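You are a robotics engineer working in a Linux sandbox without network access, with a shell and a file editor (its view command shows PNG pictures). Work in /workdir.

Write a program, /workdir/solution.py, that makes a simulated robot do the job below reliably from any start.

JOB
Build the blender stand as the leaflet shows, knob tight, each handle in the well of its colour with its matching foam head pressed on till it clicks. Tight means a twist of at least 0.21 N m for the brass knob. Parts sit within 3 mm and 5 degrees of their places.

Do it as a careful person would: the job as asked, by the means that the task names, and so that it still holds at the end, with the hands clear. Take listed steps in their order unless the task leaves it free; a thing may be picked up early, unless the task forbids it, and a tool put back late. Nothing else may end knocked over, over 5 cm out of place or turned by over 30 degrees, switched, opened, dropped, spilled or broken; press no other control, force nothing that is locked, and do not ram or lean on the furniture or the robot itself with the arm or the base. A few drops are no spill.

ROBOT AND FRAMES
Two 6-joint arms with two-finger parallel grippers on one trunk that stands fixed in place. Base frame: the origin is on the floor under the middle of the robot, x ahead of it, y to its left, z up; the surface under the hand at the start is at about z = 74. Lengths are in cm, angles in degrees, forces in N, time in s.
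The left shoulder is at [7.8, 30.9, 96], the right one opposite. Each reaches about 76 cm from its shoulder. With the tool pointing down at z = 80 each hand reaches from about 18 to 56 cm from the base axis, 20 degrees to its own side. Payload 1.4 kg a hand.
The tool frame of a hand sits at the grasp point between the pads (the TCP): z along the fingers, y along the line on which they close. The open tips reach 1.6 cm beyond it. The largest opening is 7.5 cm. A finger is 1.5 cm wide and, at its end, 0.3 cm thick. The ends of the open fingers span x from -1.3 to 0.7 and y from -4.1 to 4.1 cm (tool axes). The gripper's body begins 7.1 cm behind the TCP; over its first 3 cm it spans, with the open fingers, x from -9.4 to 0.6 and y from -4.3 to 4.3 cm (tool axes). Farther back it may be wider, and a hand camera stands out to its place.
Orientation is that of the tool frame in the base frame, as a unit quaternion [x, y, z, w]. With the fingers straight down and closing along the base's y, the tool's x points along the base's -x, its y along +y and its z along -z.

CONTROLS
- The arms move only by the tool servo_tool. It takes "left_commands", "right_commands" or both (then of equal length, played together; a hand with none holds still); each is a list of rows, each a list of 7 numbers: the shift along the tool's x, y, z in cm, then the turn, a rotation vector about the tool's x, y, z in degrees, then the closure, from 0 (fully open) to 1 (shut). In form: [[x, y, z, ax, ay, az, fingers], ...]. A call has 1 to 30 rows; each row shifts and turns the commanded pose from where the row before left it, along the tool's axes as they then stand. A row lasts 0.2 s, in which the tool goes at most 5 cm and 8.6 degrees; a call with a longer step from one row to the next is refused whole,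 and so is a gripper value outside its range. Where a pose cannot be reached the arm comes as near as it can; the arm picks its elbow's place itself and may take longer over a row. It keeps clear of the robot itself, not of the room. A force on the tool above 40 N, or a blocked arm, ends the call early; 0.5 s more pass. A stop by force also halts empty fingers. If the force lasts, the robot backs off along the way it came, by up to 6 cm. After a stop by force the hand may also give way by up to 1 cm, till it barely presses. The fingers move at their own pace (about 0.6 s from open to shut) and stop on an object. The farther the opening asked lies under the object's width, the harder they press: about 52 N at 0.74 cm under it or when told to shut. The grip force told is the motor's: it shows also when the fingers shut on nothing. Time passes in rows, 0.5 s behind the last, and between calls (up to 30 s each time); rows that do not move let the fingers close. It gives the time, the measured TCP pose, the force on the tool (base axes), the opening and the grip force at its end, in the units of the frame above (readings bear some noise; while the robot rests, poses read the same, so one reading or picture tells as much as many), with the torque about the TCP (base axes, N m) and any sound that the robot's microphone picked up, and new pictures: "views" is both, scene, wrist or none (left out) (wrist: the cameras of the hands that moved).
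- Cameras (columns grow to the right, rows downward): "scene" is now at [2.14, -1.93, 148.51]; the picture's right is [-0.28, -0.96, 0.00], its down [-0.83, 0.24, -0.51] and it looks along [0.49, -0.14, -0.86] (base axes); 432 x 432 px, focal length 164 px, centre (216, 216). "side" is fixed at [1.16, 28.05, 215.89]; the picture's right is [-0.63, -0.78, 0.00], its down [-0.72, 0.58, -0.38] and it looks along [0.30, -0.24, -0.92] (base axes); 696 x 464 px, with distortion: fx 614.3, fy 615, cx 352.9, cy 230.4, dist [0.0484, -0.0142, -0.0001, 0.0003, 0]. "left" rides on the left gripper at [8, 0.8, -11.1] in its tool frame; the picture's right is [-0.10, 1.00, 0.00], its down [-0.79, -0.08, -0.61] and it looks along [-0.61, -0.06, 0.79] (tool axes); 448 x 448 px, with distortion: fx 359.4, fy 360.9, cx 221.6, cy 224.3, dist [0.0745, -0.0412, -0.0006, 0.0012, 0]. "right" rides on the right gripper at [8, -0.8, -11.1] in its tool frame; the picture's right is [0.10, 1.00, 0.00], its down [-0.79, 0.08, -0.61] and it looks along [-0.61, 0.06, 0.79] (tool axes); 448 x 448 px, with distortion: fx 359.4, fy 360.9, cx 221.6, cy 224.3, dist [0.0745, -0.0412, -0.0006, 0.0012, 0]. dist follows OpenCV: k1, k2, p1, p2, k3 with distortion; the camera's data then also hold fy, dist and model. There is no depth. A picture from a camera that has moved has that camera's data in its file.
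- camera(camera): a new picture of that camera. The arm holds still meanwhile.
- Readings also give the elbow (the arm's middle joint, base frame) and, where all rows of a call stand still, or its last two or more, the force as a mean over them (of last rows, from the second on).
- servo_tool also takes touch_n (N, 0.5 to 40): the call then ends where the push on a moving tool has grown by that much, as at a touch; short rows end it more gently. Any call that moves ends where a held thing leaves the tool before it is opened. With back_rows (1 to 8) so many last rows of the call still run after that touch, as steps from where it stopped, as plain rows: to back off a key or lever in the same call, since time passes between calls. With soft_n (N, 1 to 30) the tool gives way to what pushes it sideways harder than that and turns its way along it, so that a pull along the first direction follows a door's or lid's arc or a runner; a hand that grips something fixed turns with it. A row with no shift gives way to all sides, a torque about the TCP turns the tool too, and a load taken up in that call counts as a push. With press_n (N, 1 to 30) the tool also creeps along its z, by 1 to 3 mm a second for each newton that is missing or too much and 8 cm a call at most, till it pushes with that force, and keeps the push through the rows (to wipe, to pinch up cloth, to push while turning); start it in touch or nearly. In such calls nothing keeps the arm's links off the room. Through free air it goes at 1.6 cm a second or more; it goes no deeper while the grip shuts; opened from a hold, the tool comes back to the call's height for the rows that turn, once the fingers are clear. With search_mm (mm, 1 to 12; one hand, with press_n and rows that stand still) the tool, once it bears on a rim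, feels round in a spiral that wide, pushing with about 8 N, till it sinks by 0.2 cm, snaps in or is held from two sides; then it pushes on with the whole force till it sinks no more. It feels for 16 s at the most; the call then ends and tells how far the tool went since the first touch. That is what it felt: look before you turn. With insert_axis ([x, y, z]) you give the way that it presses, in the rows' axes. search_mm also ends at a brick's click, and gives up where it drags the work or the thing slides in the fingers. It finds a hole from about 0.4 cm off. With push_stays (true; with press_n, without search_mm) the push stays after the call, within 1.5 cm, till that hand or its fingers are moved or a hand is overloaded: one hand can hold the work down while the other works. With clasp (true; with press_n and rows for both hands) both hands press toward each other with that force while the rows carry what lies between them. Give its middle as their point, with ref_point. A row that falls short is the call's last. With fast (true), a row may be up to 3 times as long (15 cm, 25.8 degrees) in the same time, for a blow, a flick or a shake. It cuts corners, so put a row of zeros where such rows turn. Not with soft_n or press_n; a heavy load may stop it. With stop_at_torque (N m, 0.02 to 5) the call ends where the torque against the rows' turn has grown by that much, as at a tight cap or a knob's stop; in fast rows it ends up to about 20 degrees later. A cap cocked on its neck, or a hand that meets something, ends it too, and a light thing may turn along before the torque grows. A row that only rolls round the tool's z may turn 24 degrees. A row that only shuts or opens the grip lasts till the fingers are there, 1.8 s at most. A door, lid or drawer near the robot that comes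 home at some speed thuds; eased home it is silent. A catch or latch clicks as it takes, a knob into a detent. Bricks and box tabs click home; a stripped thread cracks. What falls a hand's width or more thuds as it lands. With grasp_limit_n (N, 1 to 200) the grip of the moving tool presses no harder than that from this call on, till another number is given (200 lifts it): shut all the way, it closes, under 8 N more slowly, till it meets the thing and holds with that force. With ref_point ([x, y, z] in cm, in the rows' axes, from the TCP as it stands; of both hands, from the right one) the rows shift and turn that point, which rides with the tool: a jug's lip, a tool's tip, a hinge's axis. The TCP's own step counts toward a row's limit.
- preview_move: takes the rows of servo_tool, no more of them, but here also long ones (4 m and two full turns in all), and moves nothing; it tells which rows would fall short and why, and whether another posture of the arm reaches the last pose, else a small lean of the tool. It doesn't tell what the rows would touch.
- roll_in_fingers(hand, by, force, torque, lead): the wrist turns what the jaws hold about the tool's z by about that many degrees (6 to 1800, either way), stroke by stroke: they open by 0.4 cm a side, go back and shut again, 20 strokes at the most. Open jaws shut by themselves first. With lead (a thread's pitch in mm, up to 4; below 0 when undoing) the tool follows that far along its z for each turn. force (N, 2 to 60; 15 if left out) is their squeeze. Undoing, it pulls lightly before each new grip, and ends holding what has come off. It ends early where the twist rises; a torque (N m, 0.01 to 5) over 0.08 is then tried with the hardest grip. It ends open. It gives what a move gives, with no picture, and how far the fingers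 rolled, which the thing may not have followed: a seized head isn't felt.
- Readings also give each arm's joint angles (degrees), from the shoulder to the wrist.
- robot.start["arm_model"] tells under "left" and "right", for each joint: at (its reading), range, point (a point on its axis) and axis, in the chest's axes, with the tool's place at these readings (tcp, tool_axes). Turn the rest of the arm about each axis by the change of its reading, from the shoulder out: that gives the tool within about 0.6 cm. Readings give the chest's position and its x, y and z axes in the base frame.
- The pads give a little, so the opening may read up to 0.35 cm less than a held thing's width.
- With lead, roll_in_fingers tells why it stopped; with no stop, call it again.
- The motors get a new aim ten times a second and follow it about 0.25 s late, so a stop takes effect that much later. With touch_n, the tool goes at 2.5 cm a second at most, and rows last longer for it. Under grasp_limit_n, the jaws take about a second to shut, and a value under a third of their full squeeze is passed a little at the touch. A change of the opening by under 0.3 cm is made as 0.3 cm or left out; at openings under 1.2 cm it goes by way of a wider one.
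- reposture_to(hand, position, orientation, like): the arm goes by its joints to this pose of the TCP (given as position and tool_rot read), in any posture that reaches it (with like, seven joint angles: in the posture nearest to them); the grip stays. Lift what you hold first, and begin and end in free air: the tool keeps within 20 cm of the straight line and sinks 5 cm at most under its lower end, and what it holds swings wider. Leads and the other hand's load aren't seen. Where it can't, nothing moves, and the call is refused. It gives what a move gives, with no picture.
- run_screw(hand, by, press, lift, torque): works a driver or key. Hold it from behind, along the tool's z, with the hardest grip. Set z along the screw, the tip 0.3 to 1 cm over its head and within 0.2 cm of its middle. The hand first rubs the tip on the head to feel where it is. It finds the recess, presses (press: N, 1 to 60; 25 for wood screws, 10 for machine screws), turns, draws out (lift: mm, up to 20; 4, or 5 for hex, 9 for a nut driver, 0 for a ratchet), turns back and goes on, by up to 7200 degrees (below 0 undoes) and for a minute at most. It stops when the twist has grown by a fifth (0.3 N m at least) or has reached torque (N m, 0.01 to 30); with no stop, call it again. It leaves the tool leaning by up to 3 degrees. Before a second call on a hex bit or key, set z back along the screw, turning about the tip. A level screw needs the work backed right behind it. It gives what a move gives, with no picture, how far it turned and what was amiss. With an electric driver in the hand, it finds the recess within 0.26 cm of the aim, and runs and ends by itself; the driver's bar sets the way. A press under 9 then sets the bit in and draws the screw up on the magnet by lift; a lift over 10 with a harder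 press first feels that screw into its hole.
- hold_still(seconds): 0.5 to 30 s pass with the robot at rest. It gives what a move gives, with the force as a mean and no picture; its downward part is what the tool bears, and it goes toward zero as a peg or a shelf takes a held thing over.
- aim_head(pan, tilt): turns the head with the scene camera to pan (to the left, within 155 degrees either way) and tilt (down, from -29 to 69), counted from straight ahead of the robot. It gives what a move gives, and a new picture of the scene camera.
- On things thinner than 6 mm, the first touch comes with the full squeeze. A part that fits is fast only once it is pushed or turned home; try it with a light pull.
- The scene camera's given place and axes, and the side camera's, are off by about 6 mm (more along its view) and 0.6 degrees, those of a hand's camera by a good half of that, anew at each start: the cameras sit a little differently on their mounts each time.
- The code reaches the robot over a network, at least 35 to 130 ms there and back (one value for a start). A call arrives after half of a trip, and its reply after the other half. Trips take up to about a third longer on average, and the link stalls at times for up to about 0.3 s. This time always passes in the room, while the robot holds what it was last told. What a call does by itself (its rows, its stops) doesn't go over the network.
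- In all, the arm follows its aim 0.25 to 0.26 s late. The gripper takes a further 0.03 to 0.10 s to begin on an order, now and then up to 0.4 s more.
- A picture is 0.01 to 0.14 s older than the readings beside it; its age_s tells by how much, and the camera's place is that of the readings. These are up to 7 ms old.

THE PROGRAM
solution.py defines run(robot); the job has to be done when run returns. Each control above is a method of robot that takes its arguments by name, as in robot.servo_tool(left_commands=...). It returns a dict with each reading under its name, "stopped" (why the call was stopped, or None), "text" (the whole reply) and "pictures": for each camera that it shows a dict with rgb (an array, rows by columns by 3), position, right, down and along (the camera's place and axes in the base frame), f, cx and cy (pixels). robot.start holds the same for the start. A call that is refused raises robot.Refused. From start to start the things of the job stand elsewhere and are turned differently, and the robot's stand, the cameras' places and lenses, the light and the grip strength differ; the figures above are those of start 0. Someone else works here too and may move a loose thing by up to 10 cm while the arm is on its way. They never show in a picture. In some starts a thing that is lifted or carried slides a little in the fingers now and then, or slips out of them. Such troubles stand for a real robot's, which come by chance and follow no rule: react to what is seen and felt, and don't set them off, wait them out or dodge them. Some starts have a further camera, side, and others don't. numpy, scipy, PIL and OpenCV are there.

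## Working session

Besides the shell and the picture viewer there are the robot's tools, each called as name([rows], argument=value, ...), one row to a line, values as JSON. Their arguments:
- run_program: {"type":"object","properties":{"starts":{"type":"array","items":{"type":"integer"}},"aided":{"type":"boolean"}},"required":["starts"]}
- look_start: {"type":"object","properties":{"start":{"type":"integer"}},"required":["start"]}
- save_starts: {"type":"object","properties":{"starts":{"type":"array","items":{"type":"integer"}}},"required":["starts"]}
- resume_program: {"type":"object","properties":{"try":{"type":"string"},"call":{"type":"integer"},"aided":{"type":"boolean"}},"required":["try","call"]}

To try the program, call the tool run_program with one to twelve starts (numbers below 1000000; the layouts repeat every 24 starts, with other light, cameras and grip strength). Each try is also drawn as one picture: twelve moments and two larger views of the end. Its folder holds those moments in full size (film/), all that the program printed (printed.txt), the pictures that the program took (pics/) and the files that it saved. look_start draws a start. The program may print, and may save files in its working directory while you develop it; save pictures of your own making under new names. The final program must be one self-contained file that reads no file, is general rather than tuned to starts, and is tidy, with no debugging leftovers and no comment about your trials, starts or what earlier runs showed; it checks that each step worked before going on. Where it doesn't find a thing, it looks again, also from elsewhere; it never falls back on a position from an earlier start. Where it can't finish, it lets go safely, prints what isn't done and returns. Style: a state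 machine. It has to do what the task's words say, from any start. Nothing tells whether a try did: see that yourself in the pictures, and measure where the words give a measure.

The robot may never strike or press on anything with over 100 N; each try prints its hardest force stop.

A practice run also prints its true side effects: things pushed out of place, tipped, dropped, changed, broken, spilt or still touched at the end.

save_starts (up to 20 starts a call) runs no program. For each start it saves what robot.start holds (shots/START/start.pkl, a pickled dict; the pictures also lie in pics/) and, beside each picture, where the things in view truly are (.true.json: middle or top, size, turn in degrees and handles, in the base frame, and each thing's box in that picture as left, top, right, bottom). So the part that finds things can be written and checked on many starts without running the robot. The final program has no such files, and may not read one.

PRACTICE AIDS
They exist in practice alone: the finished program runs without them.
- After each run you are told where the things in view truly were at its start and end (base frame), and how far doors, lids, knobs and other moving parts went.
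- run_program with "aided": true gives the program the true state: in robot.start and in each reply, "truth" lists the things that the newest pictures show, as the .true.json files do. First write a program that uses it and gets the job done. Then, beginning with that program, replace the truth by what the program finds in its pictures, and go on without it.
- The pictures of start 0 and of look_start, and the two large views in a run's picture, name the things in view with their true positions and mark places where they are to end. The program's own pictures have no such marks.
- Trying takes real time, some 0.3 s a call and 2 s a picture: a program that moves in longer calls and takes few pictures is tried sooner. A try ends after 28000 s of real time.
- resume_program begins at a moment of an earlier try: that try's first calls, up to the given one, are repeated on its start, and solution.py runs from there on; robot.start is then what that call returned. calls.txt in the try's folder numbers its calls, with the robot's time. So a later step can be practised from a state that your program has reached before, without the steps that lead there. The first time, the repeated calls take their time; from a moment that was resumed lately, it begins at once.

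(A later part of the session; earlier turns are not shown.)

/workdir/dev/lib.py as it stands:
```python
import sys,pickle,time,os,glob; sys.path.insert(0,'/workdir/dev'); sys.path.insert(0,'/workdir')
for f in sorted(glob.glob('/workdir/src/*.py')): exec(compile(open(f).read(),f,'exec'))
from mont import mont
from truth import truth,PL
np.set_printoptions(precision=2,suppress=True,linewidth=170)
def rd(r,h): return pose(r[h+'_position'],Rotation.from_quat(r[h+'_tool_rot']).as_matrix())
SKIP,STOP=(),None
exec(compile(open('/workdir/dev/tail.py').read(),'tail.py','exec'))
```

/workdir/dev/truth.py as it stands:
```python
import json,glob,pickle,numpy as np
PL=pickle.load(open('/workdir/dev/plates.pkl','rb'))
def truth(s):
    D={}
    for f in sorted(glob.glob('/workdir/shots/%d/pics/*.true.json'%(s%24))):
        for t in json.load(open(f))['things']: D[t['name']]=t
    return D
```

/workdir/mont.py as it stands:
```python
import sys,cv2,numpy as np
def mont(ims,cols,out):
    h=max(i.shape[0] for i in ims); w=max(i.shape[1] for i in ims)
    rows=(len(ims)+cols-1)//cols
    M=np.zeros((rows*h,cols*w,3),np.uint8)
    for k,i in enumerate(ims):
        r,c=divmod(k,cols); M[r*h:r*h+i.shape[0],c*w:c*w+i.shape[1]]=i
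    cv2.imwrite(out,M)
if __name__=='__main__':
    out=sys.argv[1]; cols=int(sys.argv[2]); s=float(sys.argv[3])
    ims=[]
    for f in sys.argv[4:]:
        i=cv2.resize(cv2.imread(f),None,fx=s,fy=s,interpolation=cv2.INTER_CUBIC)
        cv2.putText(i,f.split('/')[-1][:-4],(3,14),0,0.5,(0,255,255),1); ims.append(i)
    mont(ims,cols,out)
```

```bash
cd /workdir; cat src/k_job.py; cat dev/tail.py dev/x2.py dev/replay.py build.py
```

```text
# ---------------------------------------------------------------------------------------------- the job

class Job:
    """The state machine. Each state is a method that returns the next one."""

    def __init__(self, robot):
        self.robot, self.rig = robot, Rig(robot)
        self.bench = self.planner = self.part = self.choice = self.arm = self.place = None
        self.views, self.parked, self.troubles = [], set(), 0

    def run(self):
        state = self.survey
        while state:
            log("--", state.__name__, self.part.name if self.part else "")  # dev
            try:
                state = state()
            except Trouble as trouble:
                print(f"Trouble: {trouble}.")
                log("TROUBLE", trouble)  # dev
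                state = self.recover

    # ------------------------------------------------------------------ moving and looking

    def go(self, arm, goal, pace=3.0, rest=2):
        self.parked.discard(arm)
        up, across, down = self.planner.route(arm, goal)
        self.rig.follow(arm, [*up[1:], *across[1:], *down[1:]], pace, rest)

    def park(self, arm):
        if arm not in self.parked:
            self.go(arm, parking(arm), rest=0)
            self.parked.add(arm)

    def look_at(self, arm, point, distance, slope, yaw_cost=lambda yaws: 0, hiders=()):
        self.go(arm, self.best_viewpoint(arm, point, distance, slope, yaw_cost, hiders), rest=1)
        return self.rig.look(arm)[0]

    def best_viewpoint(self, arm, *wish):
        options = self.planner.viewpoints(arm, *wish)
        if not options:
            raise Trouble(f"no place for the {arm.hand} camera")
        return options[0][1]

    def nearest_arm(self, point):
        return min(self.rig.arms, key=lambda arm: np.linalg.norm(arm.kinematics.root - point))

    def sweep(self, arm, stops):
        """Pictures from an arm of places beside the plate, each with a distance, a slope and a turn of the view."""
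        shots = []
        for x, y, distance, slope, aside in stops:
            point = apply(self.bench.plate, [x, y * SIDE[arm.hand], 0])
            yaw = heading(point - arm.kinematics.root) + aside * SIDE[arm.hand]
            self.go(arm, self.best_viewpoint(arm, point, distance, slope, lambda yaws: ((yaws - yaw) / 20) ** 2), rest=1)
            picture = self.rig.pictures(arm)[0]
            shots.append(Shot(arm, arm.read, arm.gap, picture))
        self.park(arm)
        return shots

    def inspect(self, part, rough):
        """Two close looks at where a part should be. Gives its fitted pose, or None if it isn't there."""
        point = apply(rough, part.height / 2 * Z)
        arm, hiders = self.nearest_arm(point), self.bench.hiders((part.name,))
        self.park(self.rig.other(arm))
        distance = 20 + part.radius + 0.7 * part.height
        views = [self.look_at(arm, point, distance, 10, hiders=hiders)]
        first = heading(point - views[0].eye)
        views.append(self.look_at(arm, point, distance, 50, lambda yaws: excess(45 - abs(wrap(yaws - first)), 20), hiders))
        self.views += views
        clean = unexplained(self.bench, views, part)
        options = [polish(self.bench, clean, part, rough[:3, 3], rough[:3, 2], (0.3, 0.25, 0.1)),
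                   search_at(self.bench, clean, part, point, [0])]
        if slopes_of(part) and max(option[0] for option in options) < 0.85:
            options.append(search_at(self.bench, clean, part, point, slopes_of(part)))
        found = max((measure(self.bench, views, part, pose(foot, swing(Z, axis))) for _, foot, axis in options),
                    key=lambda result: result.share)
        score = likeness(clean, part, found.pose[None, :3, 3], found.pose[None, :3, 2])[0]
        log("inspect", part.name, found.pose[:3, 3], "slope", slope_of(found.pose), "yaw", heading(found.pose[:3, 0]), "share", found.share, found.count, "like", score, [o[0] for o in options])  # dev
        show("inspect", views, part.shape, found.pose)  # dev
        return found.pose if found.share > 0.55 and score > 0.45 else None

    # ------------------------------------------------------------------ the states

    def survey(self):
        for arm in self.rig.arms:
            self.rig.follow(arm, [arm.kinematics.solve(parking(arm))[0]], rest=0)
        scene = View(self.robot.aim_head(pan=0, tilt=55)["pictures"]["scene"])
        rough, _ = spot_plate(scene, (25, -35), (75, 35))
        self.bench = Bench(rough)
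        self.planner = Planner(self.rig, self.bench)
        shots = [shot for arm in self.rig.arms for shot in self.sweep(arm, SURVEY + ROUND_THE_PLATE)]
        sightings = [(shot, *seen) for shot in shots for seen in [sight_plate(shot, rough)] if seen]
        self.bench.plate = calibrate(self.rig.arms, sightings, rough)
        log("plate", self.bench.plate[:3, 3], heading(self.bench.plate[:3, 0]), len(sightings), [a.offsets for a in self.rig.arms])  # dev
        self.views = [view_of(shot) for shot in shots]
        self.bench.find_mat(self.views)
        self.bench.find_leaflet(self.views)
        return self.take_stock

    def take_stock(self):
        bench = self.bench
        bench.clutter = []
        parts = sorted(bench.parts.values(), key=lambda part: (part.name == "sleeve", -max(part.height, 2 * part.radius)))
        for part in parts:
            if part.name == "spacer":
                bench.find_clutter(self.views)
            found = search(bench, unexplained(bench, self.views, part), part)
            if found:
                part.pose = found[0][1]
                log("found", part.name, found[0][0], part.middle, slope_of(part.pose))  # dev
        return self.choose

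    def choose(self):
        todo = [part for part in self.bench.parts.values() if not part.seated]
        if not todo:
            return None
        self.part = todo[0]
        if self.part.name in SKIP: self.part.seated = True; return self.choose  # dev
        if self.part.name == STOP: return None  # dev
        return self.locate

    def locate(self):
        part = self.part
        found = self.inspect(part, part.pose)
        if found is None:
            return self.seek
        part.pose = found
        part.keyed = not part.square or slope_of(part.pose) < 25
        return self.approach

    def approach(self):
        part = self.part
        choice = self.choice = self.planner.pick(part)
        arm = self.arm = choice.arm
        part.pose = choice.pose
        log("pick", arm.hand, "cost", choice.cost, "angles", arm.kinematics.solve(choice.pose @ choice.grip)[0], "tilt", angle_between((choice.pose @ choice.grip)[:3, 2], -Z))  # dev
        self.park(self.rig.other(arm))
        self.rig.grip(arm, part.width + PICK_ROOM, rows=0)
        self.go(arm, shifted(part.pose @ choice.grip, PICK_RISE * Z))
        views = self.rig.look(arm)
        found = fit(sights_of(self.bench, views, part), part.shape if part.keyed else Shape(part.shape.pieces), part.pose,
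                    pose(part.middle), [0.2, 0.2, 0.05, 0.5, 0.5, 0.5], (10, 6, 3, 2))
        log("hover", found.pose[:3, 3] - part.pose[:3, 3], "share", found.share, found.count)  # dev
        show("hover", views, part.shape, found.pose)  # dev
        if found.share < 0.45:
            raise Trouble(f"the {part.name} has moved")
        part.pose = found.pose
        return self.grasp

    def grasp(self):
        part, arm, rig = self.part, self.arm, self.rig
        tool = part.pose @ self.choice.grip
        rig.straight(arm, shifted(tool, 1.2 * Z))
        rig.steer(arm, shifted(tool, 0.6 * Z))
        rig.steer(arm, tool)
        before = arm.tool
        rig.grip(arm, 0)
        log("grasp: miss", step_to(before, tool), "gap", arm.gap, "of", part.width, "force", arm.force, "moved", step_to(before, arm.tool))  # dev
        if not part.width - 0.8 < arm.gap < part.width + 0.4:
            raise Trouble(f"the fingers missed the {part.name}")
        arm.load, part.pose = Load(part, inverse(arm.tool) @ part.pose), None
        rig.straight(arm, shifted(arm.tool, PICK_RISE * Z))
        views = rig.look(arm)
        found = measure_held(self.bench, arm, views, [0.15, 0.15, 0.15, 2, 3, 2], (10, 6, 3, 2))
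        log("held", step_to(arm.tool @ arm.load.pose, found.pose), "share", found.share, found.count)  # dev
        show("held", views, part.shape, found.pose)  # dev
        if found.share < 0.4:
            raise Trouble(f"the {part.name} isn't in the hand as it should be")
        arm.load = Load(part, inverse(arm.tool) @ found.pose)
        return self.carry

    def tool_for(self, rise):
        """The tool's pose that holds the part so high above its place."""
        return shifted(self.place, rise * Z) @ inverse(self.arm.load.pose)

    def carry(self):
        part, arm = self.part, self.arm
        self.place, to_seat = self.planner.put(arm)
        if to_seat and part.kind == "handle":
            holes = apply(self.bench.parts["disc"].pose, [well(colour) for colour in COLOURS])
            self.place[:2, 3] = (self.place[:2, 3] + holes[cdist(holes, [self.place[:3, 3]]).argmin(), :2]) / 2
        log("put", to_seat, self.place[:3, 3], "angles", arm.kinematics.solve(self.tool_for(0))[0], "tilt", angle_between(self.tool_for(0)[:3, 2], -Z))  # dev
        self.go(arm, self.tool_for(part.entry + 2 if to_seat else 4), pace=2.0)
        if not to_seat:
            return self.set_down
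        observer, mouth = self.rig.other(arm), self.place[:3, 3] + part.entry * Z
        facing = heading(mouth - (arm.tool @ arm.mount)[:3, 3])
        hiders = hand_shapes(self.tool_for(part.entry), arm.gap) + self.bench.hiders(part.mates)[2:]
        viewpoint = self.best_viewpoint(observer, mouth, 27, 68, lambda yaws: excess(abs(abs(wrap(yaws - facing)) - 90) - 15, 18),
                                        hiders, [mouth + 0.8 * Z])
        log("observer", wrap(heading(mouth - (viewpoint @ observer.mount)[:3, 3]) - facing), (viewpoint @ observer.mount)[:3, 3] - mouth)  # dev
        self.go(observer, viewpoint)
        return self.align

    def sight(self):
        """Looks at the held part and the stand from both hands, and notes how the part is held."""
        arm, part, bench = self.arm, self.part, self.bench
        views = self.rig.look(arm, self.rig.other(arm))
        mouth, held = self.place[:3, 3] + part.entry * Z, (part.shape, arm.tool @ arm.load.pose)
        for view in views:
            was = view.project(mouth)  # dev
            anchored = anchor(bench, view, mouth, [held])
            log("  anchor", view.project(mouth) - was, anchored.share, anchored.count)  # dev
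        if part.kind == "head":
            handle = bench.parts[part.mates[0]]
            found = fit([(view, hiders + [held]) for view, hiders in sights_of(bench, views, handle)], handle.shape,
                        handle.pose, bench.seat(handle), [0.05, 0.05, 0.1, 1.5, 1.5, 0.01], (6, 4, 2.5, 2))
            log("  handle", step_to(bench.seat(handle), found.pose), found.share, found.count)  # dev
            if found.share > 0.4:
                handle.pose = found.pose
                self.place[:3, 3] = apply(handle.pose, COLLAR_TOP * Z)
        found = measure_held(bench, arm, views, [0.3, 0.3, 0.3, 3, 4, 3], (8, 5, 3, 2))
        show("sight", views, part.shape, found.pose, bench.hiders())  # dev
        log("  sight: change", step_to(arm.tool @ arm.load.pose, found.pose), "share", found.share, found.count, "at", step_to(self.place, found.pose))  # dev
        if found.share < 0.4:
            raise Trouble(f"the {part.name} isn't in the hand as it should be")
        arm.load = Load(part, inverse(arm.tool) @ found.pose)

    def rise(self):
        return (self.arm.tool @ self.arm.load.pose)[2, 3] - self.place[2, 3]

    def lower(self, rise, step, limit=np.inf, learn=0.3):
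        """Lowers the part in steps to a height above its place; tells whether it got there without pushing too hard."""
        arm, start, foot = self.arm, self.rise(), self.arm.load.pose[:3, 3]
        for height in np.linspace(start, rise, math.ceil(abs(start - rise) / step) + 1)[1:]:
            self.rig.steer(arm, self.tool_for(height), foot, 0)
            log("   to %.2f" % height, step_to(shifted(self.place, height * Z), arm.tool @ arm.load.pose), "F", arm.force, "T", arm.torque)  # dev
            if arm.force[2] > limit:
                return False
            if arm.force[2] < 4:
                arm.learn(self.tool_for(height), foot, learn)
        return True

    def align(self):
        part = self.part
        self.lower(part.entry + 1.4, 0.3)
        self.sight()
        self.lower(part.entry + 0.5, 0.3)
        self.sight()
        return {"handle": self.sink, "head": self.press_on, "knob": self.screw_on}.get(part.kind, self.slide_on)

    def slide_on(self):
        """Takes a part with a square bore down the post; where it sticks on the post's top, it tries anew."""
        part, arm, square = self.part, self.arm, self.place
        top = POST_TOP - part.seat[2]
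        for twist in (0, 0, 2.5, -2.5, 5, -5):
            self.place = square @ pose(rotation=about(Z, twist))
            if self.lower(top + 0.3, 0.3, 7) and self.lower(top - 1.2, 0.25, 9):
                break
            self.rig.straight(arm, self.tool_for(part.entry + 1.2), pace=0.8)
            self.lower(part.entry + 0.4, 0.3)
            self.sight()
        else:
            raise Trouble(f"the {part.name} doesn't go onto the post")
        self.place = square
        drop = part.drop(arm.tool[2, 2])
        self.lower(drop if drop else -0.3, 0.5, 10, 0.15)
        return self.release

    def sink(self):
        """Takes a handle through its hole in the disc and into its well."""
        part, arm = self.part, self.arm
        for _ in range(4):
            self.lower(-0.6, 0.35, 7)
            if self.rise() < 0.4:
                self.sight()  # dev
                return self.release
            self.rig.straight(arm, self.tool_for(self.rise() + 1.5), pace=0.8)
            self.lower(self.rise() - 0.6, 0.3)
            self.sight()
        raise Trouble(f"the {part.name} doesn't go into its well")

    def press_on(self):
        part, arm, rig = self.part, self.arm, self.rig
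        self.lower(-0.4, 0.25, 5)
        self.sight()  # dev
        rig.said, base = "", arm.aim
        for force in (4, 8, 12, 16, 20, 25, 30):
            rig.play(arm, arm.spread([arm.aim, base + arm.push(force)], 0.3, 1.5)[1:])
            log("   press", force, step_to(self.place, arm.tool @ arm.load.pose), "F", arm.force, "T", arm.torque, "gap", arm.gap)  # dev
            if "click" in rig.said:
                break
        rig.play(arm, arm.spread([arm.aim, base], 0.3, 1.5)[1:])
        self.sight()  # dev
        return self.release

    def screw_on(self):
        part, arm, rig = self.part, self.arm, self.rig
        self.lower(-0.2, 0.2, 5)
        self.sight()  # dev
        return KNOB_TEST(self)  # dev

    def set_down(self):
        self.lower(-0.4, 0.4, 6)
        self.part.pose = self.arm.tool @ self.arm.load.pose
        self.let_go(PICK_RISE)
        return self.locate

    def let_go(self, rise):
        arm = self.arm
        self.rig.grip(arm, self.part.width + RELEASE_ROOM)
        arm.load = None
        self.rig.straight(arm, shifted(arm.tool, rise * Z))

    def release(self):
        part = self.part
        top = STUD_TOP - part.seat[2] if part.square else part.height
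        self.let_go(top + 1.8 - part.grip - self.rise())
        part.pose = self.place
        return self.check

    def check(self):
        part, bench, observer = self.part, self.bench, self.rig.other(self.arm)
        self.park(self.arm)
        middle = apply(part.pose, part.grip * Z)
        view = self.look_at(observer, middle, 24 + part.radius, 55, hiders=bench.hiders((part.name, *part.mates))[2:])
        anchor(bench, view, middle)
        loose = 0.03 if part.square or part.kind == "knob" else 0.15
        found = fit(sights_of(bench, [view], part), part.shape, part.pose, pose(middle),
                    [loose, loose, 0.3, 10 * loose, 10 * loose, 2], (8, 5, 3, 2))
        log("check", part.name, step_to(bench.seat(part), found.pose), "share", found.share, found.count)  # dev
        show("check", [view], part.shape, found.pose)  # dev
        part.pose, part.seated = found.pose if part.kind in ("disc", "handle") else part.pose, True
        return self.choose

    def recover(self):
        self.troubles += 1
        if self.troubles > 5 or self.bench is None:
            return None
        arm, part = self.arm, self.part
        if arm is not None:
            if arm.load is not None and arm.gap > part.width - 0.8:
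                return None
            self.lost_at = apply(arm.tool, PAD)
            arm.load = None
            self.rig.grip(arm, part.width + PICK_ROOM)
        return self.seek

    def seek(self):
        """Looks for a part that isn't where it was, first near that place."""
        part, bench = self.part, self.bench
        near, part.pose = np.r_[(self.lost_at if part.pose is None else part.middle)[:2], MAT_TOP], None
        arm = self.nearest_arm(near)
        self.park(self.rig.other(arm))
        views = [self.look_at(arm, near + [dx, 0, 0], 42, 25, lambda yaws: ((yaws - yaw) / 25) ** 2)
                 for dx, yaw in ((-6, -35), (0, 0), (6, 35))]
        for score, rough in search(bench, unexplained(bench, views, part), part, near)[:3]:
            log("seek", score, rough[:3, 3], slope_of(rough))  # dev
            part.pose = self.inspect(part, rough)
            if part.pose is not None:
                part.keyed = not part.square or slope_of(part.pose) < 25
                return self.approach
        return None


def parking(arm):
    return pose([24, 45 * SIDE[arm.hand], 103], attitude(30 * SIDE[arm.hand], 10))


SURVEY = ((-17, 12, 38, 20, 0), (-17, 32, 38, 20, 0), (-4, 34, 36, 25, 20), (10, 34, 36, 35, 0), (10, 16, 34, 35, 0),
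          (-6, 18, 36, 25, 30))
ROUND_THE_PLATE = ((0, 0, 30, 25, 0), (0, 0, 30, 35, 45), (0, 0, 32, 60, 35), (0, 0, 30, 55, 0), (0, 0, 32, 60, -35),
                   (0, 0, 30, 35, -50))


def run(robot):
    Job(robot).run()


import pickle, os, re, time, traceback
np.set_printoptions(precision=2, suppress=True, linewidth=200)
DEV = {"n": 0, "t0": time.process_time(), "show": None}
def _f(a):
    if isinstance(a, (float, np.floating)): return "%.2f" % a
    if isinstance(a, (list, tuple)): return "[" + " ".join(_f(x) for x in a) + "]"
    if isinstance(a, np.ndarray): return "[" + " ".join(_f(float(x)) for x in a.ravel()) + "]"
    return str(a)
def log(*a):
    if DEV.get("file"): print("%4d" % DEV["n"], *map(_f, a), file=DEV["file"], flush=True)
    else: print("%4d" % DEV["n"], *map(_f, a))
def show(tag, views, shape, place, others=()):
    if DEV["show"]: DEV["show"](tag, views, shape, place, others)
class Recorder:
    def __init__(s, robot):
        s.robot, s.start, s.Refused, s.log = robot, robot.start, robot.Refused, []
        s.keep("start", {}, robot.start)
    def keep(s, name, kw, r):
        r = dict(r); r["pictures"] = {c: {k: v for k, v in p.items() if k != "rgb"} for c, p in (r.get("pictures") or {}).items()}
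        s.log.append((name, kw, r))
    def __getattr__(s, name):
        def call(**kw):
            r = getattr(s.robot, name)(**kw); DEV["n"] += 1; s.keep(name, kw, r)
            extra = [l for l in r["text"].split("\n") if not re.match(r"(t:|left|right|chest|head pan)", l)]
            if extra or r["stopped"]: log("   TEXT", r["stopped"], extra)
            return r
        return call
def run(robot):
    rec = Recorder(robot); DEV["file"] = open("log.txt", "w")
    try:
        job = Job(rec); DEV["job"] = job; job.run()
    except Exception:
        traceback.print_exc(file=__import__("sys").stdout)
    finally:
        log("cpu", time.process_time() - DEV["t0"], "sim", rec.log[-1][2]["t"])
        pickle.dump(rec.log, open("log.pkl", "wb"))
def KNOB_TEST(job):
    rig,arm,part=job.rig,job.arm,job.part
    pad=apply(arm.tool,PAD); axis=job.place[:3,3].copy(); tool0=arm.tool.copy()
    def at(yaw,dz=0): return pose(axis+dz*Z,about(Z,yaw))@pose(-axis)@tool0
    yaws=np.arange(-90,91,5.); ok=arm.kinematics.solve(np.array([at(y) for y in yaws]))[1]>8
    lo,hi=max(yaws[ok].min(),-45),min(yaws[ok].max(),45); log('range',lo,hi)
    y=0; tot=0; dz=-.1; rises=0
    rig.grip(arm,0,15)
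    for stroke in range(int(DEV.get('strokes',14))):
        while y>lo:
            y2=max(lo,y-15); tot+=y-y2
            rig.play(arm,arm.aims_for(arm.kinematics.solve(np.array([at(v,dz) for v in np.linspace(y,y2,4)[1:]]))[0])); y=y2
            tz=arm.torque[2]+np.cross((arm.tool[:3,3]-axis)/100,arm.force)[2]
            log('  turn',tot,'tz',tz,'F',arm.force,'T',arm.torque,'miss',step_to(at(y,dz),arm.tool),'gap',arm.gap)
        rig.grip(arm,part.width+1.0)
        rig.play(arm,arm.aims_for(arm.kinematics.solve(np.array([at(v,dz) for v in np.linspace(y,hi,int((hi-y)/6)+2)[1:]]))[0])); y=hi
        views=rig.look(arm,rig.other(arm))
        for v in views: anchor(job.bench,v,axis+Z,[(part.shape,job.place)])
        f=fit(sights_of(job.bench,views,part),part.shape,shifted(job.place,job.rise()*Z),pose(axis+Z),[.1,.1,.4,2,2,.01],(8,5,3,2))
        show('knob',views,part.shape,f.pose); log('knob at',step_to(job.place,f.pose),f.share)
        dz+=f.pose[2,3]+part.grip-apply(arm.tool,PAD)[2]-.03
        rig.steer(arm,at(y,dz),learn=0); rig.grip(arm,0,15)
    return job.release
"""replay.py RUN [first last]: runs the current source on a recorded try; draws the fits of calls first..last into v/show.png"""
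from lib import *
import lib
class End(BaseException): pass
class Replay:
    class Refused(Exception): pass
    def __init__(s,run,last=10**9):
        s.run=run; s.L=pickle.load(open(run+'/log.pkl','rb')); s.num=dict(zip([i for i,l in enumerate(s.L) if l[2]['pictures']],sorted({int(os.path.basename(f).split('_')[0]) for f in glob.glob(run+'/pics/*.png')}))); s.i=0; s.last=last; s.start=s.get(0)
    def get(s,i):
        r=dict(s.L[i][2]); r['pictures']={c:dict(p,rgb=cv2.imread('%s/pics/%03d_%s.png'%(s.run,s.num[i],c))[...,::-1].copy()) for c,p in r['pictures'].items()}
        return r
    def __getattr__(s,name):
        def call(**kw):
            s.i+=1
            if s.i>=len(s.L) or s.i>s.last: raise End()
            n,k,_=s.L[s.i]
            if n!=name or set(k)!=set(kw): print('DIVERGED at',s.i); raise End()
            DEV['n']=s.i; return s.get(s.i)
        return call
def overlay(view,shape,place,others=(),half=3.2,size=330):
    c=apply(place,np.mean([p.middle for p in shape.pieces],0)); half=max(half,max(p.radius+np.linalg.norm(apply(place,p.middle)-c) for p in shape.pieces)*1.15)
    px=view.project(c); k=size/2/(half*view.focal[0]/np.linalg.norm(c-view.eye))
    M=np.array([[-k,0,size/2+k*px[0]],[0,-k,size/2+k*px[1]]])
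    im=cv2.warpAffine(np.clip(view.rgb,0,255).astype(np.uint8)[...,::-1].copy(),M,(size,size),flags=cv2.INTER_CUBIC)
    for sh,pl,col in [(s,p,(0,255,255)) for s,p in others]+[(shape,place,(255,0,255))]:
        for pts,_,_,_ in sh.marks(view,pl,view.hands+[(s,p) for s,p in list(others)+[(shape,place)] if s is not sh]):
            for q in view.project(apply(pl,pts))@M[:,:2].T+M[:,2]: cv2.circle(im,tuple(np.rint(q).astype(int).tolist()),1,col,-1)
    return im
def replay(run,first=0,last=10**9,tags=None,quiet=False,out='/workdir/v/show.png',cols=5):
    ims=[]
    def sh(tag,views,shape,place,others):
        if DEV['n']>=first and (tags is None or tag in tags):
            for v in views:
                im=overlay(v,shape,place,others); cv2.putText(im,'%d %s'%(DEV['n'],tag),(3,14),0,.5,(0,0,255),2); ims.append(im)
    DEV['show']=sh; job=Job(Replay(run,last)); DEV['job']=job
    g=vars(lib); old=g['log']; g['log']=lambda *a: old(*a) if DEV['n']>=first and not quiet else None
    try: job.run()
    except End: pass
    g['log']=old
    if ims: mont(ims[:30],cols,out)
    return job
if __name__=='__main__':
    a=sys.argv; replay('/workdir/runs/'+a[1],int(a[2]) if len(a)>2 else 0,int(a[3]) if len(a)>3 else 10**9,a[4].split(',') if len(a)>4 else None,quiet=True)
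import sys,glob,re
# build.py final | build.py dev [extra python lines...]
src=''.join(open(f).read() for f in sorted(glob.glob('/workdir/src/*.py')))
if sys.argv[1]=='final': out=''.join(l for l in src.splitlines(True) if not l.rstrip().endswith('# dev'))
else: out=src+'\nSKIP,STOP=(),None\n'+open('/workdir/dev/tail.py').read()+'\n'+'\n'.join(open(a).read() if a.endswith('.py') else a for a in sys.argv[2:])+'\n'
compile(out,'solution.py','exec'); open('/workdir/solution.py','w').write(out); print(len(out.splitlines()),'lines')
```

```bash
cd /workdir; ls runs | tail -8; cat runs/013_start3/log.txt | cut -c1-220 | tail -40; cat dev/lib.py
```

```text
009_start3
009_start4
010_start3
011_start3
012_start3
012_start8
013_start3
013_start7
 148    to 6.99 [0.03 -0.01 0.28 -0.05 -0.13 -0.16] F [0.35 0.99 -0.53] T [-0.09 0.03 -0.08]
 149    to 6.75 [0.00 -0.00 -0.01 0.01 -0.11 -0.23] F [4.55 2.53 1.51] T [-0.07 0.06 -0.08]
 150    to 6.49 [0.06 0.00 0.05 -0.06 -0.14 -0.14] F [4.96 2.56 1.28] T [-0.05 0.03 0.00]
 151    to 6.24 [-0.02 -0.01 -0.00 -0.01 -0.12 -0.25] F [3.97 2.15 1.76] T [-0.06 0.07 -0.08]
 152    to 5.99 [0.02 -0.06 0.02 -0.19 -0.14 -0.12] F [4.26 2.21 1.39] T [-0.10 0.02 -0.09]
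 153    to 5.75 [-0.01 -0.06 0.10 -0.12 -0.16 -0.14] F [0.24 0.31 1.56] T [-0.07 0.06 -0.04]
 154    to 5.50 [-0.05 -0.07 -0.11 -0.16 -0.11 -0.11] F [-0.05 0.61 1.04] T [-0.07 0.00 -0.05]
 155    to 5.25 [0.01 -0.03 -0.18 -0.19 -0.17 -0.06] F [1.89 0.87 1.76] T [-0.08 0.06 -0.03]
 156    to 4.58 [0.16 -0.06 -0.12 -0.03 -0.09 0.07] F [-7.94 -3.63 -0.96] T [0.02 -0.05 -0.02]
 157    to 4.09 [0.06 -0.01 -0.18 0.07 -0.00 0.07] F [1.73 0.51 1.35] T [-0.09 0.05 -0.03]
 158    to 3.61 [0.07 0.01 0.08 0.06 -0.02 0.08] F [0.54 0.42 1.64] T [-0.09 0.04 0.01]
 159    to 3.12 [-0.01 -0.04 0.09 0.17 -0.07 -0.06] F [-0.68 -0.19 2.03] T [-0.08 0.05 -0.04]
 160    to 2.63 [-0.02 -0.03 0.03 0.04 -0.11 -0.03] F [0.21 0.50 1.89] T [-0.06 0.00 -0.03]
 161    to 2.14 [-0.04 -0.05 0.08 0.01 -0.13 -0.09] F [-0.14 -0.38 1.92] T [-0.08 0.02 -0.02]
 162    to 1.65 [0.05 -0.00 0.06 0.11 -0.08 0.02] F [-0.43 0.16 2.28] T [-0.11 0.03 -0.01]
 163    to 1.16 [0.04 -0.01 0.02 0.04 -0.16 0.01] F [-0.16 0.01 2.04] T [-0.09 0.06 -0.04]
 164    to 0.68 [0.06 0.01 0.02 0.13 -0.07 0.03] F [-0.80 -0.35 1.76] T [-0.09 0.10 -0.03]
 165    to 0.19 [-0.00 -0.01 0.08 0.08 -0.12 -0.01] F [-0.34 0.27 2.41] T [-0.11 0.05 -0.04]
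 166    to -0.30 [-0.00 -0.04 0.19 0.01 -0.15 -0.02] F [1.11 0.62 5.64] T [-0.13 0.02 0.00]
 166 -- release disc
 168 -- check disc
 171 check disc [-0.00 -0.01 -0.02 0.22 0.12 90.55] share 0.93 182
 171 -- choose disc
 171 -- locate sleeve
 176 inspect sleeve [30.72 -28.02 74.46] slope 5.75 yaw -6.43 share 0.44 31 like 0.32 [0.33 0.35 0.50]
 176 -- seek sleeve
 182 seek 0.71 [29.65 -39.69 75.60] 59.87
 186 inspect sleeve [29.59 -40.39 76.02] slope 85.53 yaw -27.77 share 0.58 59 like 0.62 [0.45 0.59 0.75]
 186 -- approach sleeve
 186 pick right cost 8.80 angles [-43.77 17.27 163.11 -35.41 -39.41 -25.75] tilt 50.75
 188 TROUBLE the right arm fell short
 188 -- recover sleeve
 189 -- seek sleeve
 195 seek 0.58 [36.65 -40.14 74.89] 71.13
 199 inspect sleeve [38.70 -40.51 74.59] slope 5.27 yaw -28.13 share 0.33 28 like 0.28 [0.47 0.40 0.48]
 199 seek 0.54 [36.75 -40.54 76.49] 104.71
 203 inspect sleeve [32.84 -40.13 74.42] slope 72.11 yaw 167.25 share 0.47 43 like 0.55 [0.60 0.54 0.58]
 203 seek 0.50 [30.50 -40.29 74.42] 0.00
 207 inspect sleeve [30.77 -40.41 74.19] slope 6.06 yaw -7.27 share 0.40 33 like 0.39 [0.49 0.44 0.53]
 207 cpu 23.95 sim 345.50
import sys,pickle,time,os,glob; sys.path.insert(0,'/workdir/dev'); sys.path.insert(0,'/workdir')
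for f in sorted(glob.glob('/workdir/src/*.py')): exec(compile(open(f).read(),f,'exec'))
from mont import mont
from truth import truth,PL
np.set_printoptions(precision=2,suppress=True,linewidth=170)
def rd(r,h): return pose(r[h+'_position'],Rotation.from_quat(r[h+'_tool_rot']).as_matrix())
SKIP,STOP=(),None
exec(compile(open('/workdir/dev/tail.py').read(),'tail.py','exec'))
```

```bash
cd /workdir; cat runs/013_start7/log.txt | cut -c1-200 | grep -v "^ *[0-9]* found" | sed -n 1,175p
```

```text
   0 -- survey 
  53 plate [45.99 3.73 76.60] 0.92 17 [[1.36 0.19 0.56 0.79 0.78 1.85] [0.67 0.43 -0.12 -0.76 0.27 1.33]]
  53 -- take_stock 
  53 -- choose 
  53 -- locate spacer
  57 inspect spacer [55.41 29.85 74.76] slope 0.05 yaw 38.26 share 1.00 87 like 0.93 [0.96 0.95]
  57 -- approach spacer
  57 pick left cost 0.40 angles [-0.86 38.61 109.02 -7.54 -2.69 -3.13] tilt 39.98
  60 hover [-0.15 0.08 -0.11] share 0.99 80
  60 -- grasp spacer
  64 grasp: miss [0.07 -0.08 -0.03 0.10 -0.20 0.18] gap 2.64 of 2.80 force [-0.65 -0.62 4.69] moved [-0.01 0.03 0.04 -0.03 -0.20 -0.01]
  66 held [0.15 0.07 -0.04 0.19 -0.23 -0.43] share 0.95 70
  66 -- carry spacer
  66 put True [45.99 3.73 76.60] angles [-33.19 33.33 112.86 -6.11 0.39 -0.01] tilt 39.92
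  67 observer 79.39 [-18.44 -18.44 6.99]
  68 -- align spacer
  69    to 12.83 [-0.10 0.07 0.07 0.09 0.19 0.03] F [-0.77 -0.35 2.22] T [0.07 0.01 0.06]
  70    to 12.59 [-0.08 0.09 -0.03 0.21 0.47 0.03] F [-2.32 0.69 1.75] T [0.04 0.05 0.04]
  71    to 12.35 [-0.03 0.00 -0.18 0.07 0.15 0.01] F [0.70 -1.07 1.42] T [0.06 0.09 0.06]
  72   anchor [1.90 0.72] 0.82 84
  72   anchor [-0.18 -0.07] 0.83 64
  72   sight: change [-0.10 -0.05 -0.02 -0.12 0.77 -0.68] share 0.87 93 at [-0.10 -0.07 12.16 -0.07 0.89 -0.67]
  73    to 11.92 [0.01 0.02 -0.03 0.24 0.11 -0.17] F [5.25 -2.95 0.42] T [0.06 0.07 -0.05]
  74    to 11.69 [-0.01 0.05 -0.09 0.21 0.03 -0.15] F [4.03 -2.22 1.36] T [0.02 0.13 -0.05]
  75    to 11.45 [0.06 -0.02 0.16 0.09 -0.15 -0.17] F [0.43 0.20 1.82] T [0.03 0.08 -0.08]
  76   anchor [-1.04 0.18] 0.85 95
  76   anchor [-0.03 -0.66] 0.82 64
  76   sight: change [0.10 0.08 0.03 -0.50 -0.32 0.26] share 0.83 86 at [0.15 0.06 11.63 -0.41 -0.47 0.09]
  76 -- slide_on spacer
  77    to 11.34 [0.07 -0.00 0.10 -0.18 -0.12 -0.07] F [-5.69 4.62 -1.26] T [-0.15 -0.01 -0.02]
  78    to 11.04 [0.05 0.02 0.05 -0.10 -0.14 -0.04] F [-0.24 0.93 2.88] T [0.02 0.05 -0.03]
  79    to 10.74 [0.04 0.03 0.03 -0.11 -0.14 -0.03] F [0.21 0.47 3.38] T [0.03 0.10 -0.05]
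  80    to 10.45 [0.02 0.05 -0.01 -0.10 -0.13 -0.03] F [0.08 0.50 2.90] T [0.02 0.10 -0.05]
  81    to 10.15 [0.05 -0.02 0.11 -0.09 -0.23 -0.04] F [-0.01 0.64 2.76] T [0.00 0.08 -0.08]
  82    to 10.03 [0.05 -0.04 0.01 -0.09 -0.24 -0.06] F [-0.07 0.60 3.36] T [0.01 0.07 -0.04]
  83    to 9.80 [-0.05 -0.01 0.05 -0.07 -0.21 -0.08] F [0.06 0.75 2.57] T [0.02 0.09 -0.05]
  84    to 9.57 [-0.08 0.02 -0.04 -0.05 -0.18 -0.08] F [-0.09 0.49 2.88] T [0.01 0.14 -0.06]
  85    to 9.34 [0.02 -0.05 -0.10 0.23 0.11 -0.03] F [-6.44 4.60 -0.64] T [-0.09 -0.04 -0.06]
  86    to 9.11 [-0.01 0.02 0.01 0.18 0.09 0.06] F [0.47 0.36 2.33] T [0.05 0.13 -0.02]
  87    to 8.88 [-0.02 -0.04 -0.04 0.21 0.15 0.02] F [-0.74 0.22 2.84] T [0.04 0.10 -0.11]
  88    to 8.65 [-0.01 0.02 0.02 0.20 0.08 0.06] F [-0.49 0.92 2.53] T [0.03 0.11 -0.04]
  89    to 8.19 [-0.01 0.02 0.09 0.15 0.03 0.08] F [-0.11 0.47 3.24] T [0.03 0.09 -0.06]
  90    to 7.70 [0.01 0.01 0.09 0.26 0.18 0.06] F [0.15 0.55 3.01] T [0.08 0.12 -0.02]
  91    to 7.22 [-0.03 -0.02 -0.02 0.31 0.18 0.05] F [-0.82 0.52 2.73] T [-0.01 0.07 -0.05]
  92    to 6.73 [-0.02 0.01 0.05 0.27 0.13 0.07] F [0.46 0.28 2.62] T [0.05 0.09 -0.05]
  93    to 6.25 [-0.05 0.01 0.09 0.23 0.07 0.10] F [-0.25 0.18 3.28] T [0.02 0.07 -0.03]
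  94    to 5.76 [-0.06 -0.01 0.03 0.24 0.10 0.08] F [-0.06 0.28 3.15] T [0.03 0.09 -0.07]
  95    to 5.28 [0.02 0.13 -0.07 -0.00 -0.12 0.21] F [0.18 -0.31 3.08] T [0.07 0.10 -0.01]
  96    to 4.79 [0.01 0.14 -0.02 0.06 -0.00 0.21] F [-0.77 -0.30 3.09] T [0.04 0.03 0.02]
  97    to 4.31 [-0.01 0.05 -0.07 0.03 -0.08 0.10] F [-0.47 0.50 3.05] T [0.11 0.11 -0.01]
  98    to 3.82 [-0.04 0.06 -0.05 0.02 -0.11 0.10] F [-0.70 0.39 2.71] T [0.04 0.08 0.01]
  99    to 3.34 [0.02 0.10 -0.09 0.09 0.10 0.17] F [-1.23 0.52 2.45] T [0.07 0.09 0.04]
 100    to 2.86 [-0.01 0.11 -0.11 0.13 0.20 0.13] F [-1.70 0.36 2.94] T [0.10 0.06 0.03]
 101    to 2.37 [-0.01 0.05 -0.00 0.11 0.17 0.10] F [-0.33 0.31 3.60] T [0.07 0.12 0.01]
 102    to 1.89 [-0.07 0.02 -0.02 0.13 0.20 0.10] F [-0.03 0.14 3.20] T [0.04 0.10 -0.03]
 103    to 1.40 [-0.09 0.03 -0.02 0.12 0.26 0.10] F [-0.12 0.33 3.84] T [0.05 0.10 0.02]
 104    to 0.92 [-0.02 0.11 -0.09 0.15 0.28 0.18] F [-0.53 -0.57 3.27] T [0.05 0.10 -0.01]
 105    to 0.43 [-0.04 0.07 -0.15 0.16 0.30 0.14] F [-1.52 1.18 3.19] T [0.07 0.07 0.00]
 105 -- release spacer
 107 -- check spacer
 110 check spacer [0.00 0.01 0.03 -0.00 -0.01 0.78] share 0.96 27
 110 -- choose spacer
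 110 -- locate disc
 114 inspect disc [49.83 -19.95 74.73] slope 0.11 yaw 0.84 share 0.92 172 like 0.96 [0.97 0.96]
 114 -- approach disc
 114 pick right cost 0.09 angles [12.35 41.91 95.34 23.36 -4.56 -12.72] tilt 19.89
 117 hover [-0.08 0.18 -0.16] share 1.00 172
 117 -- grasp disc
 121 grasp: miss [0.00 0.02 -0.06 -0.11 0.07 0.18] gap 3.07 of 3.20 force [1.19 -0.28 4.82] moved [0.02 -0.04 0.05 -0.02 -0.06 0.02]
 123 held [0.02 0.00 -0.04 -0.02 0.09 0.10] share 0.95 173
 123 -- carry disc
 123 put True [45.99 3.73 80.00] angles [40.70 53.23 61.70 45.50 5.20 13.84] tilt 20.22
 124 observer -56.95 [-22.59 13.04 6.99]
 125 -- align disc
 126    to 9.40 [0.05 -0.11 0.09 -0.14 0.12 0.01] F [-3.12 -2.07 -2.12] T [-0.05 0.08 0.06]
 127    to 9.17 [0.04 -0.02 -0.03 -0.14 0.02 0.06] F [8.47 7.65 1.31] T [-0.01 0.09 0.08]
 128    to 8.95 [0.00 -0.00 -0.17 -0.22 0.10 0.08] F [9.95 7.88 1.61] T [-0.03 0.06 0.11]
 129   anchor [0.00 0.00] 0.00 0
 129   anchor [1.95 1.14] 0.88 37
 129   sight: change [0.03 0.02 -0.09 -0.50 -0.13 -0.12] share 0.72 283 at [0.03 0.02 8.69 -0.71 -0.04 -0.04]
 130    to 8.48 [0.02 0.00 -0.08 -0.07 0.07 -0.02] F [9.54 9.30 1.25] T [-0.11 0.02 -0.02]
 131    to 8.26 [0.00 0.02 -0.04 -0.10 0.09 0.01] F [9.62 8.68 1.29] T [-0.11 0.01 0.01]
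 132    to 8.05 [-0.04 -0.01 -0.06 -0.08 0.07 0.01] F [9.91 8.92 1.24] T [-0.09 0.02 0.02]
 133   anchor [0.00 0.00] 0.00 0
 133   anchor [1.85 1.24] 0.97 33
 133   sight: change [-0.00 -0.01 -0.02 -0.31 -0.04 -0.03] share 0.65 260 at [-0.03 0.00 7.98 -0.33 0.01 -0.07]
 133 -- slide_on disc
 134    to 7.73 [-0.05 0.04 -0.06 0.15 0.01 -0.01] F [9.62 9.06 0.93] T [-0.10 0.02 -0.02]
 135    to 7.49 [-0.06 0.03 -0.02 0.22 0.05 -0.05] F [9.55 8.79 0.89] T [-0.08 0.03 -0.01]
 136    to 7.24 [0.01 -0.00 0.06 0.28 0.01 -0.10] F [8.28 7.69 1.47] T [-0.08 0.02 -0.01]
 137    to 7.00 [0.03 0.07 0.11 0.33 -0.07 -0.07] F [7.04 6.49 1.52] T [-0.10 0.01 -0.01]
 138    to 6.75 [0.04 0.04 0.07 0.32 -0.07 -0.08] F [7.41 6.46 0.70] T [-0.06 -0.02 0.00]
 139    to 6.60 [-0.07 -0.04 -0.10 0.20 0.12 -0.05] F [9.63 8.36 0.39] T [-0.12 0.05 0.01]
 140    to 6.37 [0.11 0.11 0.28 0.38 -0.25 -0.08] F [-6.78 -5.92 -2.17] T [-0.01 -0.02 0.00]
 141    to 6.15 [-0.05 -0.03 0.13 0.14 0.05 -0.06] F [5.83 4.43 3.57] T [-0.11 0.03 0.03]
 142    to 5.92 [-0.06 -0.03 0.25 0.24 -0.15 -0.03] F [5.43 4.71 8.22] T [-0.09 0.04 -0.04]
 143    to 5.70 [-0.06 -0.02 0.44 0.35 -0.23 -0.03] F [4.54 4.04 10.12] T [-0.08 0.02 0.00]
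 145    to 8.42 [-0.11 -0.08 -0.08 -0.15 0.38 -0.06] F [2.36 2.36 -1.07] T [-0.07 0.08 -0.01]
 146    to 8.18 [0.01 0.03 -0.13 0.16 0.14 -0.09] F [7.74 6.71 0.55] T [-0.06 0.01 0.02]
 147    to 7.95 [-0.00 -0.04 -0.09 0.12 0.19 -0.12] F [8.73 7.37 0.25] T [-0.03 0.04 0.03]
 148   anchor [0.00 0.00] 0.00 0
 148   anchor [1.99 1.13] 0.97 31
 148   sight: change [0.01 -0.00 -0.01 0.10 -0.14 0.19] share 0.63 253 at [0.00 -0.04 7.85 0.22 0.06 0.07]
 149    to 7.58 [-0.03 0.04 -0.00 0.22 -0.02 0.06] F [3.88 3.11 1.50] T [-0.04 0.07 0.11]
 150    to 7.30 [-0.07 -0.02 -0.09 0.11 0.11 0.05] F [2.11 1.68 -0.04] T [-0.05 0.06 0.05]
 151    to 7.03 [0.02 0.01 0.14 0.19 -0.04 0.03] F [3.27 3.00 1.41] T [-0.03 0.07 0.05]
 152    to 6.75 [-0.01 0.00 0.13 0.17 -0.01 0.04] F [4.17 3.58 1.15] T [-0.04 0.08 0.06]
 153    to 6.65 [0.00 0.04 -0.05 0.21 -0.04 0.05] F [4.39 3.64 1.46] T [-0.05 0.05 0.05]
 154    to 6.42 [-0.08 -0.01 -0.05 0.05 0.12 -0.00] F [2.63 2.41 -0.23] T [-0.07 -0.01 0.08]
 155    to 6.18 [-0.04 -0.09 0.10 0.05 0.14 -0.11] F [5.64 5.02 2.07] T [-0.05 0.04 0.06]
 156    to 5.95 [-0.05 -0.10 0.22 0.08 0.13 -0.11] F [6.43 5.76 7.44] T [-0.07 0.06 0.04]
 157    to 5.72 [-0.05 -0.09 0.43 0.25 -0.03 -0.10] F [0.85 0.85 7.01] T [-0.03 0.00 0.04]
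 158    to 5.48 [-0.06 -0.02 0.59 0.27 -0.04 -0.02] F [-4.59 -3.87 7.19] T [-0.09 0.09 0.04]
 159    to 5.25 [-0.08 -0.03 0.78 0.27 -0.19 -0.01] F [0.25 0.31 12.84] T [-0.08 0.04 0.03]
 161    to 8.53 [0.00 0.04 -0.16 -0.01 0.13 -0.02] F [-0.46 -0.68 -1.09] T [-0.08 0.04 0.07]
 162    to 8.24 [0.01 0.04 0.14 0.00 0.12 -0.02] F [-4.31 -3.74 -3.29] T [-0.05 0.04 0.06]
 163    to 7.95 [0.11 0.06 0.30 0.08 0.02 -0.09] F [1.88 1.03 1.24] T [-0.07 0.08 0.09]
 164   anchor [0.00 0.00] 0.00 0
 164   anchor [2.01 -0.41] 0.94 29
 164   sight: change [-0.04 -0.02 0.15 0.43 0.35 0.09] share 0.87 342 at [0.05 0.04 8.39 0.51 0.39 0.00]
 165    to 8.12 [0.01 0.06 0.01 0.21 0.05 0.09] F [-1.93 -1.15 -2.52] T [-0.08 -0.01 -0.10]
 166    to 7.84 [-0.09 -0.02 -0.11 -0.00 0.25 0.12] F [7.53 6.02 1.68] T [-0.07 0.04 -0.03]
 167    to 7.57 [-0.07 0.01 -0.00 0.05 0.21 0.13] F [7.89 6.31 1.62] T [-0.03 0.08 -0.06]
 168    to 7.30 [-0.06 -0.03 -0.11 0.05 0.25 0.07] F [9.78 8.56 1.23] T [-0.04 0.06 -0.08]
 169    to 7.02 [-0.10 -0.06 -0.06 -0.09 0.19 0.16] F [6.17 5.07 -0.90] T [-0.01 0.07 -0.03]
 170    to 6.75 [-0.03 0.04 -0.02 0.06 -0.00 0.20] F [7.13 6.26 1.11] T [-0.01 0.09 -0.05]
 171    to 6.49 [-0.06 -0.02 0.06 0.00 0.09 0.18] F [5.38 4.45 0.74] T [-0.05 0.11 -0.06]
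 172    to 6.24 [0.03 0.06 0.04 0.12 -0.10 0.19] F [5.70 4.75 0.76] T [-0.06 0.09 -0.07]
 173    to 5.99 [0.09 0.01 -0.03 0.14 -0.17 0.20] F [5.81 5.21 0.69] T [-0.02 0.09 -0.10]
 174    to 5.74 [0.08 0.03 0.07 0.15 -0.16 0.15] F [4.78 4.52 1.10] T [-0.03 0.04 0.00]
 175    to 5.50 [0.06 0.01 -0.14 0.21 -0.20 0.15] F [9.45 7.72 0.38] T [-0.04 0.05 0.03]
 176    to 5.25 [0.03 0.06 -0.09 0.14 -0.23 0.23] F [7.16 5.77 0.84] T [-0.06 0.07 0.01]
 177    to 4.66 [0.03 0.03 -0.11 0.07 0.03 -0.20] F [-0.66 -0.68 1.12] T [-0.04 0.09 0.06]
 178    to 4.16 [-0.02 0.06 -0.17 0.15 -0.03 -0.32] F [5.48 4.54 0.70] T [0.01 0.07 0.09]
 179    to 3.67 [0.02 0.01 -0.06 0.18 -0.09 -0.40] F [4.13 3.49 0.64] T [-0.04 0.11 0.03]
 180    to 3.17 [0.01 0.05 0.06 0.20 -0.16 -0.38] F [-0.46 -0.71 0.40] T [0.06 0.05 0.03]
 181    to 2.68 [-0.01 0.04 0.12 0.13 -0.26 -0.34] F [-2.20 -1.49 0.91] T [0.03 0.07 0.03]
 182    to 2.18 [-0.03 0.02 0.18 0.11 -0.33 -0.35] F [-0.40 -0.73 2.13] T [0.00 0.10 0.02]
 183    to 1.68 [-0.03 0.05 0.18 -0.07 -0.17 -0.29] F [-0.56 -0.68 2.06] T [-0.03 0.11 0.03]
 184    to 1.19 [0.03 -0.06 0.15 -0.11 -0.13 -0.42] F [-0.39 0.06 1.96] T [-0.01 0.12 -0.01]
 185    to 0.69 [0.08 -0.10 0.18 -0.18 0.06 -0.41] F [-0.84 -0.23 1.89] T [-0.07 0.02 -0.05]
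 186    to 0.20 [0.03 -0.04 0.08 -0.06 -0.10 -0.34] F [-0.37 -0.50 2.25] T [-0.05 0.06 -0.05]
 187    to -0.30 [0.05 -0.08 0.21 -0.06 -0.09 -0.37] F [-2.17 -1.17 4.62] T [-0.03 0.13 -0.06]
 187 -- release disc
 189 -- check disc
 192 check disc [-0.01 -0.02 -0.01 -0.12 0.08 -0.35] share 0.93 188
 192 -- choose disc
 192 -- locate sleeve
 196 inspect sleeve [49.65 28.90 74.80] slope 0.08 yaw -13.32 share 0.98 84 like 0.90 [0.91 0.91]
 196 -- approach sleeve
 196 pick left cost 0.20 angles [-1.66 42.33 91.57 32.30 -5.96 -22.60] tilt 15.01
 199 hover [-0.10 -0.13 -0.03] share 0.99 80
 199 -- grasp sleeve
 203 grasp: miss [0.10 0.02 -0.01 -0.22 0.31 -0.02] gap 2.11 of 2.20 force [-5.25 0.85 2.41] moved [0.04 0.02 0.09 -0.20 0.04 0.05]
 205 held [0.02 0.06 -0.12 0.40 0.30 0.15] share 1.00 64
 205 -- carry sleeve
 205 put True [45.99 3.73 82.40] angles [-32.98 45.50 67.45 52.94 5.95 20.52] tilt 15.29
 206 observer 94.50 [-20.13 -15.45 9.23]
 207 -- align sleeve
 208    to 7.03 [0.04 0.02 -0.05 0.12 0.01 -0.18] F [9.50 -6.63 2.50] T [0.07 0.02 0.03]
 209    to 6.79 [0.03 0.06 0.07 0.19 0.01 -0.14] F [8.31 -5.59 1.56] T [0.06 0.03 0.06]
 210    to 6.55 [0.07 0.05 0.06 0.22 -0.02 -0.20] F [10.07 -6.92 1.92] T [0.05 0.04 0.07]
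 211   anchor [0.25 3.82] 0.85 149
 211   anchor [-1.96 0.70] 0.81 118
 211   sight: change [-0.04 -0.03 -0.21 -0.31 0.60 0.37] share 0.85 82 at [0.04 0.02 6.40 -0.07 0.57 0.17]
 212    to 6.15 [-0.06 -0.02 0.04 -0.10 0.32 0.31] F [9.33 -7.33 1.95] T [0.07 0.02 0.05]
 213    to 5.90 [-0.05 0.02 -0.01 0.01 -0.00 -0.07] F [9.66 -7.19 1.54] T [0.13 0.04 0.09]
 214    to 5.65 [0.00 0.03 -0.02 0.05 -0.03 -0.15] F [8.51 -5.88 1.79] T [0.10 0.01 0.08]
 215   anchor [1.32 3.53] 0.81 140
 215   anchor [-1.73 0.33] 0.82 118
 215   sight: change [0.02 -0.05 0.03 0.06 -0.04 -0.17] share 0.89 85 at [0.02 -0.03 5.66 0.11 -0.07 -0.32]
 215 -- slide_on sleeve
 216    to 5.40 [0.08 0.03 -0.13 0.20 -0.11 -0.32] F [1.76 -1.33 -0.85] T [0.01 -0.01 0.03]
 217    to 5.14 [0.02 -0.01 0.05 0.10 -0.01 -0.27] F [2.37 -1.88 0.94] T [0.01 0.02 -0.02]
 218    to 4.87 [0.08 -0.01 0.13 0.14 -0.02 -0.35] F [3.58 -2.57 1.76] T [0.04 0.03 -0.01]
```

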